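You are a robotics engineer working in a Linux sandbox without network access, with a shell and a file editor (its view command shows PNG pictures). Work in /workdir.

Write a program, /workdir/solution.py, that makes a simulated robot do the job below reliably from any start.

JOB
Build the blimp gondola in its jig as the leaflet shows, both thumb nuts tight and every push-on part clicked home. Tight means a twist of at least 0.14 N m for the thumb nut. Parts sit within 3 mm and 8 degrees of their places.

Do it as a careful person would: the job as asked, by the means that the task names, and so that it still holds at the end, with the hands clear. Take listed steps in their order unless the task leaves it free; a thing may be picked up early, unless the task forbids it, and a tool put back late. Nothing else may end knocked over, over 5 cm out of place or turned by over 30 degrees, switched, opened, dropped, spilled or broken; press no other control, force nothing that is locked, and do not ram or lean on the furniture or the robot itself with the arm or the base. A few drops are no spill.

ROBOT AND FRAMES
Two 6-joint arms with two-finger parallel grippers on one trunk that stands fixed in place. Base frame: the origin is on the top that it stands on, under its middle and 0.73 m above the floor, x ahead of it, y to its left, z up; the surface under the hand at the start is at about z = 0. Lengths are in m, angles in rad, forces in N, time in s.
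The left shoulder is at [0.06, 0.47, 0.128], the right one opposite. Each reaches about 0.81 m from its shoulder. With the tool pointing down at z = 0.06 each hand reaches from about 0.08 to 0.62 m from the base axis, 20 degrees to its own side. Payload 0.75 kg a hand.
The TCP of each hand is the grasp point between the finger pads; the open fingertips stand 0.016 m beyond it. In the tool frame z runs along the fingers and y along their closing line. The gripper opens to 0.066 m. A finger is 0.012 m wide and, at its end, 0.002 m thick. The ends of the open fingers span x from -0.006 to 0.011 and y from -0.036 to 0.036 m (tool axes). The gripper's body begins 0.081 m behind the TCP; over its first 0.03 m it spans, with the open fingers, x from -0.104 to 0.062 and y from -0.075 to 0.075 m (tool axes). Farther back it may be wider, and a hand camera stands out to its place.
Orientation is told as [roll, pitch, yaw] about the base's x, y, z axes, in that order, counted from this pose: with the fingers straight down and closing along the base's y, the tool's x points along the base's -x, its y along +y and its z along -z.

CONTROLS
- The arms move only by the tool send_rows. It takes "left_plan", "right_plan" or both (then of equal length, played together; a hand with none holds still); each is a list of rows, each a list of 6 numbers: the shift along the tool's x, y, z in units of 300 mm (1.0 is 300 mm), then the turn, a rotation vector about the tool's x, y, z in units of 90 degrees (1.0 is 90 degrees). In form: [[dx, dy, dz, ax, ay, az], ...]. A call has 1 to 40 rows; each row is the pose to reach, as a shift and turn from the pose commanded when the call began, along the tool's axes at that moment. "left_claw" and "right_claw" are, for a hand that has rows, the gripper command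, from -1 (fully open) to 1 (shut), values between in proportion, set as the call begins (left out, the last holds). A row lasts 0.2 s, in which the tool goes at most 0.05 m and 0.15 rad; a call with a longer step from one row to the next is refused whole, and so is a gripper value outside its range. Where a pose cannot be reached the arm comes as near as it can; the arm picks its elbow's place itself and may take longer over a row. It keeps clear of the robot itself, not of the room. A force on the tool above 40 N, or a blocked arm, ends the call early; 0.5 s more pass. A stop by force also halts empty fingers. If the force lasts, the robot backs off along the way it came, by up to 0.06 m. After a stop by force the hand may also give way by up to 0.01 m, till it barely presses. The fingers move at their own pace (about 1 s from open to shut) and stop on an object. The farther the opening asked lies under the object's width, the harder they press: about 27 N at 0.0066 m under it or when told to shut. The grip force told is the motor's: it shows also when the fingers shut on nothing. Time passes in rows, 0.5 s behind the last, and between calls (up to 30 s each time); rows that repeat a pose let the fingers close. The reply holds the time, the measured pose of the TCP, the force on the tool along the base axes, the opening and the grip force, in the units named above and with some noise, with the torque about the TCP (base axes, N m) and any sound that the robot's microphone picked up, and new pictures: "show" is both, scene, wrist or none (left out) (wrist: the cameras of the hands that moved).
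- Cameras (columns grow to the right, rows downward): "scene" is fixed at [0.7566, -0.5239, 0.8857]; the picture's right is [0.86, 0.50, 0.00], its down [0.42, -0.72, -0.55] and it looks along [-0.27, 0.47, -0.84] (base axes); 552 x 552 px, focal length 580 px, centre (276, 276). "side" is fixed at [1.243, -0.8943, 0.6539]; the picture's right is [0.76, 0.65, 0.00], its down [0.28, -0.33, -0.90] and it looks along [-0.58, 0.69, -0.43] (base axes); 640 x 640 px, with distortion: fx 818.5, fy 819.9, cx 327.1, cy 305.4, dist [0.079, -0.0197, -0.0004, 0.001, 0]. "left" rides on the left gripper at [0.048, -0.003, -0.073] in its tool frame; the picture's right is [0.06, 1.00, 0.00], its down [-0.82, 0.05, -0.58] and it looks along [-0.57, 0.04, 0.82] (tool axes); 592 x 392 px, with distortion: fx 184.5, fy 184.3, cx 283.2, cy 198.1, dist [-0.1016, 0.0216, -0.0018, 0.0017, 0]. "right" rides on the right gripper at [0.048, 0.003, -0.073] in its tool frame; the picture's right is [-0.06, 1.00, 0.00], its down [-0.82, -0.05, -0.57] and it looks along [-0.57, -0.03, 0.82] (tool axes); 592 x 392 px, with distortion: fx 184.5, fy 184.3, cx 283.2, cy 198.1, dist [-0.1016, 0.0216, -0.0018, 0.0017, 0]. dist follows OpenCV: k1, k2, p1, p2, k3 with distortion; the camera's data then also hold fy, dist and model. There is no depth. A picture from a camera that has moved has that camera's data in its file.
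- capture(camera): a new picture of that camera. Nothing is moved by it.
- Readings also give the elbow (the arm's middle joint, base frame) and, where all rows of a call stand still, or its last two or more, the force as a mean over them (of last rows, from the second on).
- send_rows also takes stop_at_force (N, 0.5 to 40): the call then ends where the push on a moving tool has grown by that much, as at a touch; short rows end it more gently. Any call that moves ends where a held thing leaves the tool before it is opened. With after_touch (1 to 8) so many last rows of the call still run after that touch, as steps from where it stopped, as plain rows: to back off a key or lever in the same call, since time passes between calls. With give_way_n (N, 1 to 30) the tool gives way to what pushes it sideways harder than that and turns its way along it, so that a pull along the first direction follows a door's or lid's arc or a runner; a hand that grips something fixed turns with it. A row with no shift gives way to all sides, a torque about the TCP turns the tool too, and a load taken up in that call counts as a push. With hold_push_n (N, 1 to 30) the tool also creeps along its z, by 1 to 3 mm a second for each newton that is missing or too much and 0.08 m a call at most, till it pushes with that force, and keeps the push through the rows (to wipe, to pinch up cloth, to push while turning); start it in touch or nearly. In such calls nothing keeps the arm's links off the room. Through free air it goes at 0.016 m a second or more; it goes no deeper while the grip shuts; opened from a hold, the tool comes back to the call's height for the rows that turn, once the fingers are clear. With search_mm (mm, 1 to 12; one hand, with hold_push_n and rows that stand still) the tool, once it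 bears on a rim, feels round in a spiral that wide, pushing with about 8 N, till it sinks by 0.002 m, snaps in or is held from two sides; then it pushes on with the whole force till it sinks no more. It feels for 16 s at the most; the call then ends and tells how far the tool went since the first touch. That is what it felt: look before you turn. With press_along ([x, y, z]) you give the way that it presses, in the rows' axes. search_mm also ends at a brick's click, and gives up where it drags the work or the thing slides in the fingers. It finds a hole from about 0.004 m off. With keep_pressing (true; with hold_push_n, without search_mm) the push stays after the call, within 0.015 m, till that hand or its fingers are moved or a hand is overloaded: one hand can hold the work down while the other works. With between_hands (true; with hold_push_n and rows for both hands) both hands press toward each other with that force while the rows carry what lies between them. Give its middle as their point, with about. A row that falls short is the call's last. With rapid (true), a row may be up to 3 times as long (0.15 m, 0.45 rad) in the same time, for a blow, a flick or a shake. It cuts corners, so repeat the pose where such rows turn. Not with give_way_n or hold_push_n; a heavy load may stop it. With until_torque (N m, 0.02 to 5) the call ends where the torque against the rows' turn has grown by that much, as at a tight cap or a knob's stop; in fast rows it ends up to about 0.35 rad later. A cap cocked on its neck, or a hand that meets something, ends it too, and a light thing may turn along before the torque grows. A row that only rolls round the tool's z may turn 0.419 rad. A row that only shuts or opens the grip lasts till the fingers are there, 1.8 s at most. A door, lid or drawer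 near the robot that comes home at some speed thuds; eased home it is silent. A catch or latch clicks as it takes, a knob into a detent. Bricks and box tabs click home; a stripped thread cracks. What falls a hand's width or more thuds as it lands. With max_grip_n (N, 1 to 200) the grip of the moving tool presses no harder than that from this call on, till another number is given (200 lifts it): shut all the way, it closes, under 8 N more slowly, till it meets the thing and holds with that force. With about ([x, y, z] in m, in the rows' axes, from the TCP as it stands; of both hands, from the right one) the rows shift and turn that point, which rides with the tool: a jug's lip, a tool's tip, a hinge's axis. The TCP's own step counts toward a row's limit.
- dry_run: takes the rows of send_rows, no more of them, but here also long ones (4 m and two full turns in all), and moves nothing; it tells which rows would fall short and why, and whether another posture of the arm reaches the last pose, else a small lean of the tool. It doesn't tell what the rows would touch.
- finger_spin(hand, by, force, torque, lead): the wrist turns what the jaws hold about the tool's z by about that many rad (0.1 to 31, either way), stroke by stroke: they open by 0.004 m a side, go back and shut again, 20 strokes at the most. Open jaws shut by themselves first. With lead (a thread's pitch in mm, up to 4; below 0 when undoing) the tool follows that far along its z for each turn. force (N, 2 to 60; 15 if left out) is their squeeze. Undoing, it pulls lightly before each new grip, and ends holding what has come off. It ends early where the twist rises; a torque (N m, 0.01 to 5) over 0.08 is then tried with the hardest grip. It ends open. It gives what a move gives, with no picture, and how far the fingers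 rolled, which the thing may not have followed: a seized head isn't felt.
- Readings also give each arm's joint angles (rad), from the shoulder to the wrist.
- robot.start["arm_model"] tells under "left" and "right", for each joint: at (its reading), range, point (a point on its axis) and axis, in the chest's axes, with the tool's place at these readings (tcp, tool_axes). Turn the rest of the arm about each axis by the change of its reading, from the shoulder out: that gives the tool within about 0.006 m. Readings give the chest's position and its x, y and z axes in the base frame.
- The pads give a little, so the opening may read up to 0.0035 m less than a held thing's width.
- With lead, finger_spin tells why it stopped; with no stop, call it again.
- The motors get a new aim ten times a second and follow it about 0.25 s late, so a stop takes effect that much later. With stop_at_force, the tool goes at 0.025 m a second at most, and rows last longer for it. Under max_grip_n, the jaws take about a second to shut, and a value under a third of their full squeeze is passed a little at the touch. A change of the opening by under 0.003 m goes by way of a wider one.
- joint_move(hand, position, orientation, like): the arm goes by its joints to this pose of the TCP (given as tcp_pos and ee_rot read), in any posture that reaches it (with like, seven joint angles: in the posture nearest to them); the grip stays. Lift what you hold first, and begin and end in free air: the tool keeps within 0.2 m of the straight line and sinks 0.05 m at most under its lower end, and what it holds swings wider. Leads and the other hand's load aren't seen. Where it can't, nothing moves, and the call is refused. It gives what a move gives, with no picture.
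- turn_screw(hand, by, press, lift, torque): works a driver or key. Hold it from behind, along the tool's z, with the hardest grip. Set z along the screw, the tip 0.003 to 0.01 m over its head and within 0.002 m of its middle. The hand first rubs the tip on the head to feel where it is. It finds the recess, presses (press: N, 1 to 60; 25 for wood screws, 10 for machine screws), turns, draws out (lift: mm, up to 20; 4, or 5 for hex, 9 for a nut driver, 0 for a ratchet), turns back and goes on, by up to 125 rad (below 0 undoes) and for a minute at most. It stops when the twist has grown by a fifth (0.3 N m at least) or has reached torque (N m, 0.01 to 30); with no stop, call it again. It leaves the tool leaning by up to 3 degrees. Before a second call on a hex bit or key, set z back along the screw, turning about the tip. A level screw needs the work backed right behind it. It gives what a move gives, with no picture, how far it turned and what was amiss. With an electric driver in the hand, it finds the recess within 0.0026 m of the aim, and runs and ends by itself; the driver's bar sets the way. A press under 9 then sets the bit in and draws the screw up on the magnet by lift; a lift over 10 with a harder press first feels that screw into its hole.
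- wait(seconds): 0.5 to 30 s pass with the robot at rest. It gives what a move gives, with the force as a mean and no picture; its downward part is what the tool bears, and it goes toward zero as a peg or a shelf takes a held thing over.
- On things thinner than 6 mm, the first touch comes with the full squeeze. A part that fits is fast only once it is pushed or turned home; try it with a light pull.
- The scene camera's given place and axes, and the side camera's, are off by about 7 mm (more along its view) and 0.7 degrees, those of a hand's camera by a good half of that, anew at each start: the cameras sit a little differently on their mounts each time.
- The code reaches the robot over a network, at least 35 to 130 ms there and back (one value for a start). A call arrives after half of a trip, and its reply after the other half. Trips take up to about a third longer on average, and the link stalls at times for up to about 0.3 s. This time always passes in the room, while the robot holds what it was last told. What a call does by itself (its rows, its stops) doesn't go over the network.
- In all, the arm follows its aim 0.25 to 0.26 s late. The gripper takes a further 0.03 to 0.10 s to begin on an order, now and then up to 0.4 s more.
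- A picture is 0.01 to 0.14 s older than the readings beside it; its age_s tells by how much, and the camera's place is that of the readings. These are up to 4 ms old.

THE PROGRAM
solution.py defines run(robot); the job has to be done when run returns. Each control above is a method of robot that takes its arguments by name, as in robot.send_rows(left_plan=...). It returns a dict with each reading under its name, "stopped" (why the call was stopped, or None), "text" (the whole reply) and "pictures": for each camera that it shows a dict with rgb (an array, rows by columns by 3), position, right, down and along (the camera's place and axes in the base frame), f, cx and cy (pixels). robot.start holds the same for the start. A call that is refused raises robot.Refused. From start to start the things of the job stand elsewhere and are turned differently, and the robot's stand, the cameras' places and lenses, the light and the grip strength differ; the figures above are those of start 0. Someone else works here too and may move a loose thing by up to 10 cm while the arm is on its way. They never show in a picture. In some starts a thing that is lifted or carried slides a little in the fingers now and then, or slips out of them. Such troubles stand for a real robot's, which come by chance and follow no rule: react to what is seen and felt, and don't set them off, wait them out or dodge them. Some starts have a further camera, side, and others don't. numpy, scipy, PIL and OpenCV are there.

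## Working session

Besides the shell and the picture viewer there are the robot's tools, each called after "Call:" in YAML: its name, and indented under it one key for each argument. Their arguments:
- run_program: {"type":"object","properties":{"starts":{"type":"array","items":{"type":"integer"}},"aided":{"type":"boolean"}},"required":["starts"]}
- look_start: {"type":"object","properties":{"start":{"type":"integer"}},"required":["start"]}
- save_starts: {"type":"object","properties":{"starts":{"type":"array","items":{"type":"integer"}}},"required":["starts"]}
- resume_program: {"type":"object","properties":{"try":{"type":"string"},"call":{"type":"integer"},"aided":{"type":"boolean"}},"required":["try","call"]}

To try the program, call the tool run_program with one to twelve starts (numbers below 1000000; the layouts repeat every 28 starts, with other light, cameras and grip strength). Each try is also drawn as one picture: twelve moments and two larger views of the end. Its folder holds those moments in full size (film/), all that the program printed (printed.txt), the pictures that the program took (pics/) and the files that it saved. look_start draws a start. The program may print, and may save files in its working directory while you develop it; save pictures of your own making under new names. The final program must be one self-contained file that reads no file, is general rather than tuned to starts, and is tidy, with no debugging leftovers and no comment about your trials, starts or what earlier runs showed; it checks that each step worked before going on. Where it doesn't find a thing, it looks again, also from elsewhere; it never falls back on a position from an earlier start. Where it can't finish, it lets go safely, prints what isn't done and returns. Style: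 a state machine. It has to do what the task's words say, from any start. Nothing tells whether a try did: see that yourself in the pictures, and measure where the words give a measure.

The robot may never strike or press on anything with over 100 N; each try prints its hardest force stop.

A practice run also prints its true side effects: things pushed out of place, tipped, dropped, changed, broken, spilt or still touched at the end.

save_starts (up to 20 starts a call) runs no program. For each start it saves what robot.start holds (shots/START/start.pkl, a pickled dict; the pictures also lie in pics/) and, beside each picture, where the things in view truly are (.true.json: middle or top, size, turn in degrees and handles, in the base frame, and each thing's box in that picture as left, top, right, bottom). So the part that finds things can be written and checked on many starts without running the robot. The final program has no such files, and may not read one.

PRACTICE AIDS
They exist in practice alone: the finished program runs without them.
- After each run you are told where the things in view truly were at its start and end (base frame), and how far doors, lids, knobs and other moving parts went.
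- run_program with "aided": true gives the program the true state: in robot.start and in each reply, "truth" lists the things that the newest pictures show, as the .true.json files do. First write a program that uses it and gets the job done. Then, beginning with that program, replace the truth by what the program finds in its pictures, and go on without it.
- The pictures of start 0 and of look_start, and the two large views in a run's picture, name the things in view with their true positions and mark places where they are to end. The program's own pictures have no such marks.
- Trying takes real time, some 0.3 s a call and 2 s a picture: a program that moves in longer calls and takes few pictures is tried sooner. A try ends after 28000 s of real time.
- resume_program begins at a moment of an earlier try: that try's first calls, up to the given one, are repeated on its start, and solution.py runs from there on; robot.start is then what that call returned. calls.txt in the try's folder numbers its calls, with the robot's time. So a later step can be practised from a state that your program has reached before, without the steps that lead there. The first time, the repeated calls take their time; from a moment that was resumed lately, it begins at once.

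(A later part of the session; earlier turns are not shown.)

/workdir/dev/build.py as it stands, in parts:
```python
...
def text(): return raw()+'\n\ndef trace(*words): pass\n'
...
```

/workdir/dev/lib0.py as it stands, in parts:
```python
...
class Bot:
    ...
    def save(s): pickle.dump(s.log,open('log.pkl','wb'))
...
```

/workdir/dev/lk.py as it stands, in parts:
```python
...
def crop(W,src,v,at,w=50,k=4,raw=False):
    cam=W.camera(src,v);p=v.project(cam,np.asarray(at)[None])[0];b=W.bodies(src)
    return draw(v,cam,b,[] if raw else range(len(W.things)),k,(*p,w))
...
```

```bash
cd /workdir; cat src/j_arm.py src/i_planning.py src/e_kinematics.py
```

```text
PARKED = np.array([0.0, -0.45, 1.65, 0.0, 1.6, 0.0])
STIFFNESS = np.array([250.0, 245.0, 310.0, 110.0, 110.0, 110.0])
SAG = np.radians([[0, 0, 0], [2.6, 2.2, 0.9], [0, 1.25, 0.5], [0, 0, 0], [0, 0, 0.8], [0, 0, 0]])
DEAD_BAND = np.radians([0.12, 0.13, 0.1, 0.12, 0.14, 0.13])


def command_for(hand, joints, way=0.0):
    """What soft joints must be told to end at these angles, each coming in the given way (-1 to 1)."""
    elbow, wrist, tool = links(hand, joints)
    sag = SAG @ np.diff([SHOULDERS[hand], elbow, wrist, tool[:3, 3]], axis=0) @ [np.cos(joints[0]), np.sin(joints[0]), 0]
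    return joints - sag + way * (DEAD_BAND + 0.52 * np.abs(sag))


def jacobian(hand, joints):
    tool = forward(hand, joints)
    return np.transpose([twist_between(tool, forward(hand, joints + step)) for step in np.eye(6) * 1e-5]) / 1e-5


class Setback(Exception):
    """Something didn't go as it should, and the step has to be taken up anew."""


class Arm:
    """Moves one arm, and keeps track of the joint angles that it was last told."""

    def __init__(self, robot, world, hand):
        self.robot, self.world, self.hand = robot, world, hand
        self.command, self.anchored, self.trim = command_for(hand, self.joints()), False, np.zeros(3)
        self.heard = ""

    def joints(self):
        return solve(self.hand, tool_in(self.world.reading, self.hand))

    def tool(self):
        return self.world.tool(self.hand)

    def width(self):
        return self.world.reading[self.hand + "_grip_width"]

    def holds(self, width):
        return -0.005 < self.width() - width < 0.003 and self.world.reading[self.hand + "_grasp_force"] > 5

    def load(self):
        return next((thing for thing in self.world.things if thing.hand == self.hand), None)

    def call(self, control, **arguments):
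        reply = getattr(self.robot, control)(**arguments)
        self.world.note(reply)
        self.heard += "".join(line for line in reply["text"].splitlines() if line.startswith("heard"))
        return reply

    def anchor(self):
        """Rows are relative, so after a stop or a push the command is pinned down by an absolute move."""
        self.command = command_for(self.hand, self.joints())
        pose = forward(self.hand, self.command)
        self.call("joint_move", hand=self.hand, position=pose[:3, 3].tolist(),
                  orientation=Rotation.from_matrix(pose[:3, :3] @ TOOL_DOWN).as_euler("xyz").tolist(),
                  like=list(self.world.reading[self.hand + "_joint angles"]))
        self.anchored = True

    def play(self, path, opening=None, **options):
        """Commands these joint angles row by row."""
        if opening is not None:
            options[self.hand + "_claw"] = float(np.clip(1 - 2 * opening / FULL_OPENING, -1, 1))
        while True:
            start, before, rows = inverse(forward(self.hand, self.command)), self.joints(), []
            for joints in path[:40]:
                twist = twist_between(np.eye(4), start @ forward(self.hand, joints))
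                if np.linalg.norm(twist[:3]) > 2.6:
                    break
                rows.append(np.r_[twist[3:] / 0.3, twist[:3] / (np.pi / 2)].tolist())
            self.command, path, was = path[len(rows) - 1], path[len(rows):], self.command
            shown = {} if not path else {"show": "none"}
            reply = self.call("send_rows", **{self.hand + "_plan": rows, **options, **shown})
            if reply["stopped"] or "hold_push_n" in options:
                self.command, self.anchored = was + self.joints() - before, False
            if reply["stopped"] and "hold_push_n" not in options and "until_torque" not in options:
                raise Setback(f"the {self.hand} arm was stopped: {reply['stopped']}")
            if reply["stopped"] or not path:
                return reply

    def riding(self, opening):
        """Points on the hand and on what it holds, with the room that each needs."""
        points, grades = hand_points(opening)
        thing = self.load()
        if thing is not None:
            more = apply(thing.pose, thing.shape.points[::1 + len(thing.shape.points) // 200])
            points, grades = np.vstack([points, more]), np.r_[grades, np.ones(len(more), int)]
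        return points, grades

    def travel(self, space, goal, opening=None, **options):
        """Goes to joint angles by the lowest arch that clears everything."""
        if not self.anchored:
            self.anchor()
        start, (points, grades) = self.joints(), self.riding(opening or self.width())

        def lifted(joints, height):
            while apply(self.world.tool_at(self.hand, joints), points)[:, 2].min() < height and joints[2] > JOINT_LOW[2]:
                backing = joints[1] > -0.6 and joints[1] * abs(np.sin(joints[0])) > -0.25
                joints = joints - 0.02 * np.eye(6)[1 if backing else 2]
            return joints

        best = -1
        for height in (0.09, 0.11, 0.13, 0.16, 0.2, 0.25, 0.3, 0.36):
            ends = lifted(start, height), lifted(goal, height)
            lower = np.array(rows_between(self.hand, *ends, 0.008, 0.04)) + [0, 0.025, 0, 0, 0, 0]
            tools = np.array([self.world.tool_at(self.hand, joints) for joints in lower])
            room = space.room_for(self.world.link_balls(self.hand, lower), tools, points, grades).min()
            room *= tools[:, 2, 3].min() > height - 0.04
            if room > best or best == 0:
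                best, (first, second) = room, ends
            if best == ROOMY:
                break
        trace("arch", height, best)
        self.trim = np.zeros(3)
        corners = [self.command, command_for(self.hand, first, np.sign(first - start)), command_for(self.hand, second),
                   command_for(self.hand, goal, np.sign(goal - second))]
        path = [joints for a, b, step in zip(corners, corners[1:], (0.03, 0.045, 0.025))
                for joints in rows_between(self.hand, a, b, step) + [b]]
        return self.play(path + path[-1:], opening, **options)

    def follow(self, commands, **options):
        path, last = [], self.command
        for joints in commands:
            path, last = path + rows_between(self.hand, last, joints, swing=0.3 if "rapid" in options else 0.135), joints
        return self.play(path, **options)

    def sweep(self, poses, **options):
        """Leads the tool through these poses, one for each row."""
        if not self.anchored:
            self.anchor()
        start, way = self.joints(), self.world.joints_for(self.hand, np.array([self.tool()] + poses))
        recent = way[1:] - way[np.maximum(np.arange(len(poses)) - 3, 0)]
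        slopes = jacobian(self.hand, start)
        trim = np.linalg.solve(slopes.T @ slopes + 0.05 ** 2 * np.eye(6), slopes[3:].T @ self.trim)
        commands = [command_for(self.hand, kept_bent(start + joints - way[0]), np.clip(change / 0.001, -1, 1)) + trim
                    for joints, change in zip(way[1:], recent)]
        return self.follow(commands + commands[-1:], **options)

    def glide(self, pose, step=0.008, free=True, **options):
        """Goes straight to a pose of the tool; in free air it learns by how much it misses."""
        if not self.anchored:
            self.anchor()
        here = self.tool()
        twist = twist_between(here, pose)
        count = int(max(np.linalg.norm(twist[3:]) / step, np.linalg.norm(twist[:3]) / 0.05)) + 1
        reply = self.sweep([nudged(here, twist * (k + 1) / count) for k in range(count)], **options)
        if free:
            self.trim += 0.35 * np.clip(pose[:3, 3] - self.tool()[:3, 3], -0.003, 0.003)
        return reply

    def miss(self, pose):
        """How far the tool is from a pose, sideways and in height."""
        offset = pose[:3, 3] - self.tool()[:3, 3]
        return np.hypot(*offset[:2]), abs(offset[2])

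    def steady_picture(self):
        """Holds still till the arm has come to rest, and takes a picture."""
        for _ in range(4):
            before, reply = self.tool(), self.play([self.command] * 3, show="wrist")
            if max(self.miss(before)) < 0.0005:
                break
        return reply

    def set_fingers(self, opening, **options):
        return self.play([self.command] * 6, opening, **options)

    def open_from(self, width, opening):
        """Lets go of a part; fingers that meet something come back from it, so as not to hold on by their backs."""
        self.set_fingers(opening)
        if self.width() < min(opening, FULL_OPENING) - 0.0015:
            trace("FINGERS BLOCKED", self.width(), opening)
            self.set_fingers((self.width() + width) / 2)

    def press(self, force, hold=3, **options):
        """Bends the soft joints just so that the tool pushes straight down without tipping."""
        joints = self.joints()
        bend = jacobian(self.hand, joints)[5] * -force / STIFFNESS
        pushing = command_for(self.hand, joints, np.sign(bend) * 0.4) + bend
        return self.follow(list(np.linspace(self.command, pushing, int(force / 2.5) + 2)[1:]) + [pushing] * hold, **options)

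    def relax(self, **options):
        """Takes all push off the tool."""
        if not self.anchored:
            self.anchor()
        resting = command_for(self.hand, self.joints(), [0, 0.5, 0, 0, 0, 0])
        return self.follow(list(np.linspace(self.command, resting, 4)[1:]) + [resting], **options)

    def search(self, force):
        """Feels for the hole whose rim the part bears on, and tells whether the part is now in it."""
        down = -forward(self.hand, self.command)[2, :3]
        return bool(self.play([self.command] * 8, hold_push_n=force, press_along=down.tolist(), search_mm=4)["stopped"])
TIP_CORNERS = np.array([(-0.003, 0, 0.016), (0.008, 0, 0.016)])
LEANS = np.radians(np.arange(-35, 64, 3.5))
FULL_OPENING = 0.066
HOVER = 0.04
REGRASP_COST = 3.0

# Where the pads take a part, in mm and degrees; a hold that doesn't fit is good only for moving it on the table.
Hold = collections.namedtuple("Hold", "x y z heading width cost fits", defaults=(0.0, True))
HOLDS = {
    "hull": [Hold(x, 0, 10, 0, 56, abs(x + 3) / 15) for x in (-33, -18, -3, 12, 27)]
            + [Hold(18, 0, 38, a, 5, 2.5) for a in range(0, 180, 20)],
    "battery": [Hold(x, 0, 13, 0, 34, abs(x) / 10) for x in (-22, -12, 0, 12, 22)] + [Hold(0, 0, 8, 90, 62, 4, False)],
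    "slug": [Hold(0, 0, 20, 0, 14)],
    "spacer": [Hold(0, 0, 6, 0, 14), Hold(0, 0, 9, 0, 14, 0.5), Hold(-2, 0, 9, 0, 14, 2, False)],
    "boom": [Hold(0, s * y, 3, 90, 12, y / 40, y > 40) for s in SIDES for y in (5, 20, 48, 70)]
            + [Hold(0, s * 100, 14, a, 8, 2 + abs(a) / 15, False) for s in SIDES for a in (-30, -15, 0, 15, 30)],
    "board": [Hold(x, 0, 2, 0, 50, abs(x) / 10) for x in (-15, 0, 15)] + [Hold(0, 0, 4, 90, 32, 2)],
    "nut": [Hold(0, 0, 3, 0, 22), Hold(0, 0, 5, 0, 22, 0.2), Hold(-3, 0, 6, 0, 22, 2, False)],
    "fin": [Hold(-3, 0, 6, 0, 6), Hold(-6, 0, 16, 0, 6, 1), Hold(-10, 0, 26, 0, 6, 2.5), Hold(-15, 0, 35, 0, 6, 5)],
    "camera": [Hold(0, 0, 10, 0, 24), Hold(2, 0, 16, 0, 24, 0.5), Hold(6, 0, 16, 0, 24, 1.2), Hold(6, 0, 19, 0, 24, 2.5),
               Hold(3, 0, 15, 90, 26, 2), Hold(3, 0, 18, 90, 26, 3)],
    "gyro": [Hold(0, 0, 10, 0, 26), Hold(0, 0, 10, 90, 16, 0.5)],
    "green pod": [Hold(0, 0, 4, 0, 24), Hold(0, 0, 17, 0, 18, 1)],
    "duct": [Hold(0, 0, 10, 0, 58), Hold(0, 0, 16, 0, 58, 0.7)],
    "black propeller": [Hold(0, 0, 9, a, 14, abs(a - 90) / 90) for a in range(0, 180, 15)],
}
HOLDS.update({"radio": HOLDS["gyro"], "red pod": HOLDS["green pod"], "orange propeller": HOLDS["black propeller"]})
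Move = collections.namedtuple("Move", "hand grasp source target final")


def holds_across(shape):
    """Holds a little below half height, wherever two sides of a toppled part lie opposite each other."""
    holds, uncut = [], [(Shape(*[Solid(solid.corners / MM, solid.colour) for solid in shape.solids]), np.eye(4))]
    for share, heading in [(share, 0) for share in np.linspace(-0.36, 0.36, 5)] + [(0, 90)]:
        point, across = shape.high * [2 * share, 0, 0.45], rot_z(np.radians(heading))[:, 1]
        depths, normals, _, _ = map(np.concatenate, zip(*[cast(uncut, point + side * across, -side * across[None]) for side in SIDES]))
        if (np.abs(normals @ across) > 0.93).all():
            x, y, z = (point + across * (depths[0] - depths[1]) / 2) / MM
            holds.append(Hold(x, y, max(z - 4.5, 2), heading, (2 - depths.sum()) / MM, 2.5 * abs(share) + heading / 45))
    return holds


HOLDS.update({kind: holds_across(SHAPES[kind]) for kind in TOPPLED})


class Grasp:
    """A pose of the tool in a part's axes, leaning about the closing line, with its lowest tip at the hold's height."""

    def __init__(self, hold, flipped, lean):
        rotation = aimed(np.zeros(3), np.radians(hold.heading) + flipped * np.pi, lean)[:3, :3]
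        position = np.array([hold.x, hold.y, hold.z]) * MM
        position -= np.r_[(rotation @ PAD)[:2], (TIP_CORNERS @ rotation[2]).min()]
        self.tool, self.hold, self.lean, self.width = frame(rotation, position), hold, lean, hold.width * MM
        self.opening, self.release = min(self.width + 0.013, FULL_OPENING), self.width + 0.008
        self.cost = hold.cost + (lean / 0.55) ** 2 + 0.5 * (lean < 0)


def grasps_of(kind):
    """All grasps in which a part stays clear of the gripper's body, and the fingers close on nothing but the hold."""
    def clear(grasp):
        x, y, z = apply(inverse(grasp.tool), SHAPES[kind].points).T / MM
        back, front, inner, outer = (np.interp(-z, -FINGER_OUTLINE[:, 0], column) for column in FINGER_OUTLINE.T[1:])
        beside = np.abs(y) - grasp.hold.width / 2
        pinched = (z < 16) & (x > back) & (x < front) & (beside > inner + 2) & (beside < outer + 7)
        return not pinched.any() and ((z > np.where(np.abs(x) < 27, -55, -67)) | (x > 68)).all()

    flips = (0, 1) if period(kind) > np.pi else (0,)
    leans = LEANS if len(HOLDS[kind]) * len(equivalents(period(kind))) < 10 else LEANS[::2]
    return list(filter(clear, (Grasp(hold, flipped, lean) for hold in HOLDS[kind] for flipped in flips for lean in leans)))


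def equivalents(spacing):
    """The turns about the vertical that leave a part as good as it was."""
    return np.array([flat(0, 0, yaw) for yaw in np.arange(0, 2 * np.pi - 0.01, spacing or np.pi / 12)])


def tool_costs(world, space, hand, tools, opening):
    """How awkward each of many tool poses is; infinite where the arm can't hold it or come down to it."""
    poses = tools.reshape(-1, 4, 4)
    joints, higher = world.joints_for(hand, poses), world.joints_for(hand, frame(None, UP * HOVER) @ poses)
    costs = np.full(len(joints), np.inf)
    rows = np.flatnonzero(within_limits(joints) & within_limits(higher) & (np.abs(joints - higher).max(1) < 0.6))
    for some in np.array_split(rows, 1 + len(rows) // 1000) if len(rows) else ():
        q = joints[some]
        room = space.room_for(world.link_balls(hand, q), poses[some], *hand_points(opening))
        strain = (np.maximum(0.8 - q[:, 2], 0) / 0.3) ** 2 + (np.maximum(0.6 - q[:, 4], 0) / 0.3) ** 2
        costs[some] = np.array([np.inf, 9.0, 2.5, 0.6, 0.0])[room] + strain + 0.3 * q[:, 3] ** 2 + 0.02 * q[:, 5] ** 2
    return costs.reshape(tools.shape[:-2])


class Options:
    """What each hand and grasp costs on a part at each of some poses, turned as suits that grasp best."""

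    def __init__(self, world, space, kind, grasps, poses, final=False):
        def cost(hand, grasp):
            openings = ((grasp.release, 0), (grasp.width, 5)) if final else ((grasp.opening, 0),)
            return np.min([tool_costs(world, space, hand, self.turned @ grasp.tool, opening) + toll for opening, toll in openings], 0)

        self.turned = np.asarray(poses)[:, None] @ equivalents(period(kind))
        costs = np.array([cost(hand, grasp) for hand in HANDS for grasp in grasps])
        self.costs, self.turns = costs.min(-1).T, costs.argmin(-1).T

    def pose(self, place, choice):
        return self.turned[place, self.turns[place, choice]]


def resting_places(space, thing, mat):
    """Poses on the free mat at which a part can be put down, in random order, and a cost for the tight ones."""
    free = cv2.distanceTransform(np.uint8((space.layers[0] == 0) & mat), cv2.DIST_L2, 3) * MM
    outline = thing.shape.points[::1 + len(thing.shape.points) // 150]
    spots = np.array(list(itertools.product(np.arange(0.24, 0.65, 0.02), np.arange(-0.4, 0.45, 0.02), [0])))
    places = []
    for yaw in np.arange(0, max(period(thing.kind), 1e-3), np.pi / 12):
        cells = map_cells(spots[:, None] + outline @ rot_z(yaw).T)
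        gaps = free[cells[..., 1], cells[..., 0]].min(1)
        places += [(x, y, yaw, max(0.025 - gap, 0) * 100) for (x, y, _), gap in zip(spots, gaps) if gap > 0.01]
    return RANDOM.permutation(places)


def righted_places(space, thing, mat):
    """Poses on the free mat in which a toppled part is tipped back by about a quarter turn."""
    tilt = tilt_of(upright(thing.kind)[1])
    back = tipped(thing.kind, rot_y(-tilt if tilt < 2 else -np.pi / 2))
    roomiest = sorted(resting_places(space, thing, mat), key=lambda place: place[3])[:300]
    return [flat(x, y, RANDOM.uniform(-np.pi, np.pi)) @ back for x, y, _, _ in roomiest]


def plan_move(world, now, later, thing, goals, mat, shunned):
    """The cost of bringing a part to one of its goals, by way of the table if need be, and the first move of that plan.

    The part is fetched in the space of now and fitted in the space of later; where they differ, it must rest in between.
    """
    grasps = grasps_of(thing.kind)
    choices = list(itertools.product(HANDS, grasps))
    shunned = [move for move in shunned if any(np.linalg.norm((end - thing.pose)[:3, 3]) < 0.015 for end in (move.source, move.target))]
    own = np.array([grasp.cost + 3 * sum(hand == move.hand and np.abs(grasp.tool - move.grasp.tool).max() < 0.15 for move in shunned)
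                    for hand, grasp in choices])
    first, last = Options(world, now, thing.kind, grasps, [thing.pose]), Options(world, later, thing.kind, grasps, goals, True)
    fetching, fitting = first.costs[0] + own, np.where([grasp.hold.fits for _, grasp in choices], last.costs.min(0), np.inf)

    def plan(cost, end, place=None):
        k = (fetching + (fitting if end is last else end.costs[place])).argmin()
        target = end.pose(last.costs[:, k].argmin() if end is last else place, k)
        return cost, Move(*choices[k], first.pose(0, k), target, end is last and thing.kind not in TOPPLED)

    best = plan((fetching + fitting).min() if now is later else np.inf, last)
    if best[0] < REGRASP_COST + 1.5 or thing.kind == "fin" or np.isinf(fetching.min() + fitting.min()):
        return best
    places, count = resting_places(now, thing, mat), 200000 // len(grasps) // len(equivalents(period(thing.kind)))
    for batch in np.array_split(places, 1 + len(places) // count) if len(places) else ():
        poses, toll = [flat(x, y, yaw) for x, y, yaw, _ in batch], REGRASP_COST + batch[:, 3]
        between = Options(world, now, thing.kind, grasps, poses)
        resting = between if now is later else Options(world, later, thing.kind, grasps, poses)
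        there, onward = (between.costs + fetching).min(1) + toll, (resting.costs + fitting + own).min(1)
        via = (between.costs + own + (onward + toll)[:, None]).min(0)
        totals = there + np.minimum(onward, (between.costs + via).min(1))
        best = min(best, plan(totals.min(), between, totals.argmin()), key=lambda option: option[0])
        if np.isfinite(best[0]):
            break
    return best


def plan_strokes(world, space, nut):
    """The hand, the grasp and the turns about the stud with which a nut is best screwed down."""
    yaws, plans = np.radians(np.arange(360, -360, -12)), []
    turned = nut @ np.array([flat(0, 0, yaw) for yaw in yaws])
    for hand, grasp in itertools.product(HANDS, grasps_of("nut")):
        costs = tool_costs(world, space, hand, turned @ grasp.tool, grasp.opening)
        for count in (19, 15, 13, 11, 9, 7, 5, 3):
            worst = np.lib.stride_tricks.sliding_window_view(costs, count).max(1)
            plans.append((worst.min() + grasp.cost + 22 / count, hand, grasp, yaws[worst.argmin():][:count]))
    return min(plans, key=lambda plan: plan[0])


def plan_lookout(world, space, spot, turn):
    """The nearer hand, and joint angles at which its camera looks at a spot on the table from one side; None if none."""
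    hand = min(HANDS, key=lambda side: np.linalg.norm(spot - SHOULDERS[side][:2]))
    heading = np.arctan2(*(spot - SHOULDERS[hand][:2])[::-1]) + turn
    tools = np.array([aimed(np.r_[spot - back * rot_z(heading)[:2, 0], height], heading, lean) for height in (0.11, 0.15)
                      for back, lean in ((0.05, 0.0), (0.04, -0.2), (0.08, 0.3), (0.12, 0.5), (0.17, 0.6))])
    costs = tool_costs(world, space, hand, tools, FULL_OPENING) + 0.1 * np.arange(len(tools))
    return hand, world.joints_for(hand, tools[costs.argmin()]) if costs.min() < 2.5 else None
HANDS = ("left", "right")
SHOULDERS = {"left": np.array([0.06, 0.47, 0.128]), "right": np.array([0.06, -0.47, 0.128])}
UPPER_ARM = np.array([0.0595, 0.0, 0.3])
FOREARM, HAND_LENGTH = 0.3, 0.1998
PAD = np.array([0.0023, 0.0, 0.012])
ELBOW_BEND = np.arctan2(UPPER_ARM[0], UPPER_ARM[2])
JOINT_LOW = np.array([-2.2, -1.7, 0.42, -2.2, 0.25, -2.95])
JOINT_HIGH = np.array([2.2, 1.195, 2.75, 2.2, 2.1, 2.95])


def joints_in(reply, hand):
    """The six joint angles, counted the same way for both arms."""
    sign = -1 if hand == "left" else 1
    return np.delete(reply[hand + "_joint angles"], 2) * [sign, 1, 1, sign, 1, sign]


def tool_in(reply, hand):
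    return frame(Rotation.from_euler("xyz", reply[hand + "_ee_rot"]).as_matrix() @ TOOL_DOWN, reply[hand + "_tcp_pos"])


def links(hand, joints):
    """Elbow, wrist and tool pose at these joint angles."""
    upper = rot_z(joints[0]) @ rot_y(joints[1])
    lower = upper @ rot_y(joints[2])
    tool = lower @ rot_z(joints[3]) @ rot_y(joints[4]) @ rot_z(joints[5])
    elbow = SHOULDERS[hand] + upper @ UPPER_ARM
    wrist = elbow + lower[:, 2] * FOREARM
    return elbow, wrist, frame(tool, wrist + tool[:, 2] * HAND_LENGTH)


def forward(hand, joints):
    return links(hand, joints)[2]


def solve(hand, poses):
    """Joint angles for one or many tool poses; beyond reach, those of the stretched arm."""
    x, y, z = np.moveaxis(poses[..., :3, 3] - poses[..., :3, 2] * HAND_LENGTH - SHOULDERS[hand], -1, 0)
    upper, far = np.linalg.norm(UPPER_ARM), x * x + y * y + z * z
    bend = np.arccos(np.clip((far - upper ** 2 - FOREARM ** 2) / (2 * upper * FOREARM), -1, 1))
    swing = np.arctan2(y, x)
    rise = np.arctan2(np.hypot(x, y), z) - np.arctan2(FOREARM * np.sin(bend), upper + FOREARM * np.cos(bend))
    c, s, cp, sp = np.cos(swing), np.sin(swing), np.cos(rise + bend), np.sin(rise + bend)
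    lower = np.stack([np.stack(row, -1) for row in ((c * cp, s * cp, -sp), (-s, c, 0 * c), (c * sp, s * sp, cp))], -2)
    m = lower @ poses[..., :3, :3]
    return np.stack([swing, rise - ELBOW_BEND, bend + ELBOW_BEND, np.arctan2(m[..., 1, 2], m[..., 0, 2]),
                     np.arccos(np.clip(m[..., 2, 2], -1, 1)), np.arctan2(m[..., 2, 1], -m[..., 2, 0])], -1)


def within_limits(joints):
    return ((joints > JOINT_LOW) & (joints < JOINT_HIGH)).all(-1)


def kept_bent(joints):
    """Much the same posture with the elbow not quite straight, since a straight arm swings."""
    return joints + max(JOINT_LOW[2] - 0.02 - joints[2], 0) * np.array([0, -0.5, 1, 0, -0.5, 0])


def aimed(position, heading, lean):
    """Tool pose whose fingers lean from straight down toward the heading, which the camera then faces too."""
    return frame(rot_z(heading) @ rot_y(-lean) @ TOOL_DOWN, position)


def rows_between(hand, start, end, step=0.045, swing=0.135):
    """Joint angles from start to end, close enough together to be played as rows."""
    count = 1
    while True:
        joints = np.linspace(start, end, count + 1)
        poses = [forward(hand, q) for q in joints]
        sizes = np.linalg.norm([twist_between(a, b).reshape(2, 3) for a, b in zip(poses, poses[1:])], axis=2)
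        excess = (sizes.max(0) / [swing, step]).max()
        if excess <= 1:
            return list(joints[1:])
        count = max(count + 1, int(count * excess))
```

```bash
cd /workdir; python3 - <<'E'
from PIL import Image, ImageDraw
import glob
fs=[sorted(glob.glob(f'runs/043_start{s}/film/*.png'))[-1] for s in (64,67,69,71,72,73,76,80,81,82,105)]
print(Image.open(fs[0]).size)
W=Image.new('RGB',(1600,1200))
for i,f in enumerate(fs):
    im=Image.open(f).convert('RGB'); w,h=im.size
    c=im.crop((int(w*.33),int(h*.30),int(w*.73),int(h*.70))).resize((400,400),Image.LANCZOS)
    ImageDraw.Draw(c).text((4,4),f.split('/')[1],fill='yellow')
    W.paste(c,(i%4*400,i//4*400))
W.save('dev/v/ends043.png')
W=Image.new('RGB',(1776,1176))
for i,n in enumerate((250,252,253,256,258,263,264,294,295)):
    im=Image.open(f'runs/043_start79/pics/{n}_left.png').convert('RGB'); ImageDraw.Draw(im).text((4,4),str(n),fill='yellow')
    W.paste(im,(i%3*592,i//3*392))
W.save('dev/v/b79.png')
E
ls runs/043_start79/pics | grep png | sed -n '80,100p' | tr '\n' ' '; cat runs/043_start79/pics/252_left.json; ls runs/043_start105/pics | grep png | tail -16 | tr '\n' ' '
```

```text
(640, 400)
213_left.png 216_left.png 217_left.png 218_left.png 219_left.png 220_left.png 221_left.png 222_left.png 225_scene.png 226_left.png 227_left.png 231_left.png 232_left.png 238_left.png 239_left.png 240_left.png 243_left.png 245_left.png 247_left.png 250_left.png 252_left.png {"position": [0.2179, 0.4189, 0.1312], "right": [0.6652, 0.7448, -0.0526], "down": [0.4998, -0.3919, 0.7724], "along": [0.5547, -0.5401, -0.6329], "f": 184.5, "cx": 283.2, "cy": 198.1, "fy": 184.3, "dist": [-0.1016, 0.0216, -0.0018, 0.0017, 0], "model": "radial", "age_s": 0.038}711_left.png 716_left.png 717_left.png 718_left.png 723_left.png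 724_left.png 725_left.png 731_left.png 734_left.png 735_left.png 736_left.png 740_left.png 741_left.png 743_left.png 748_left.png 751_left.png 
```

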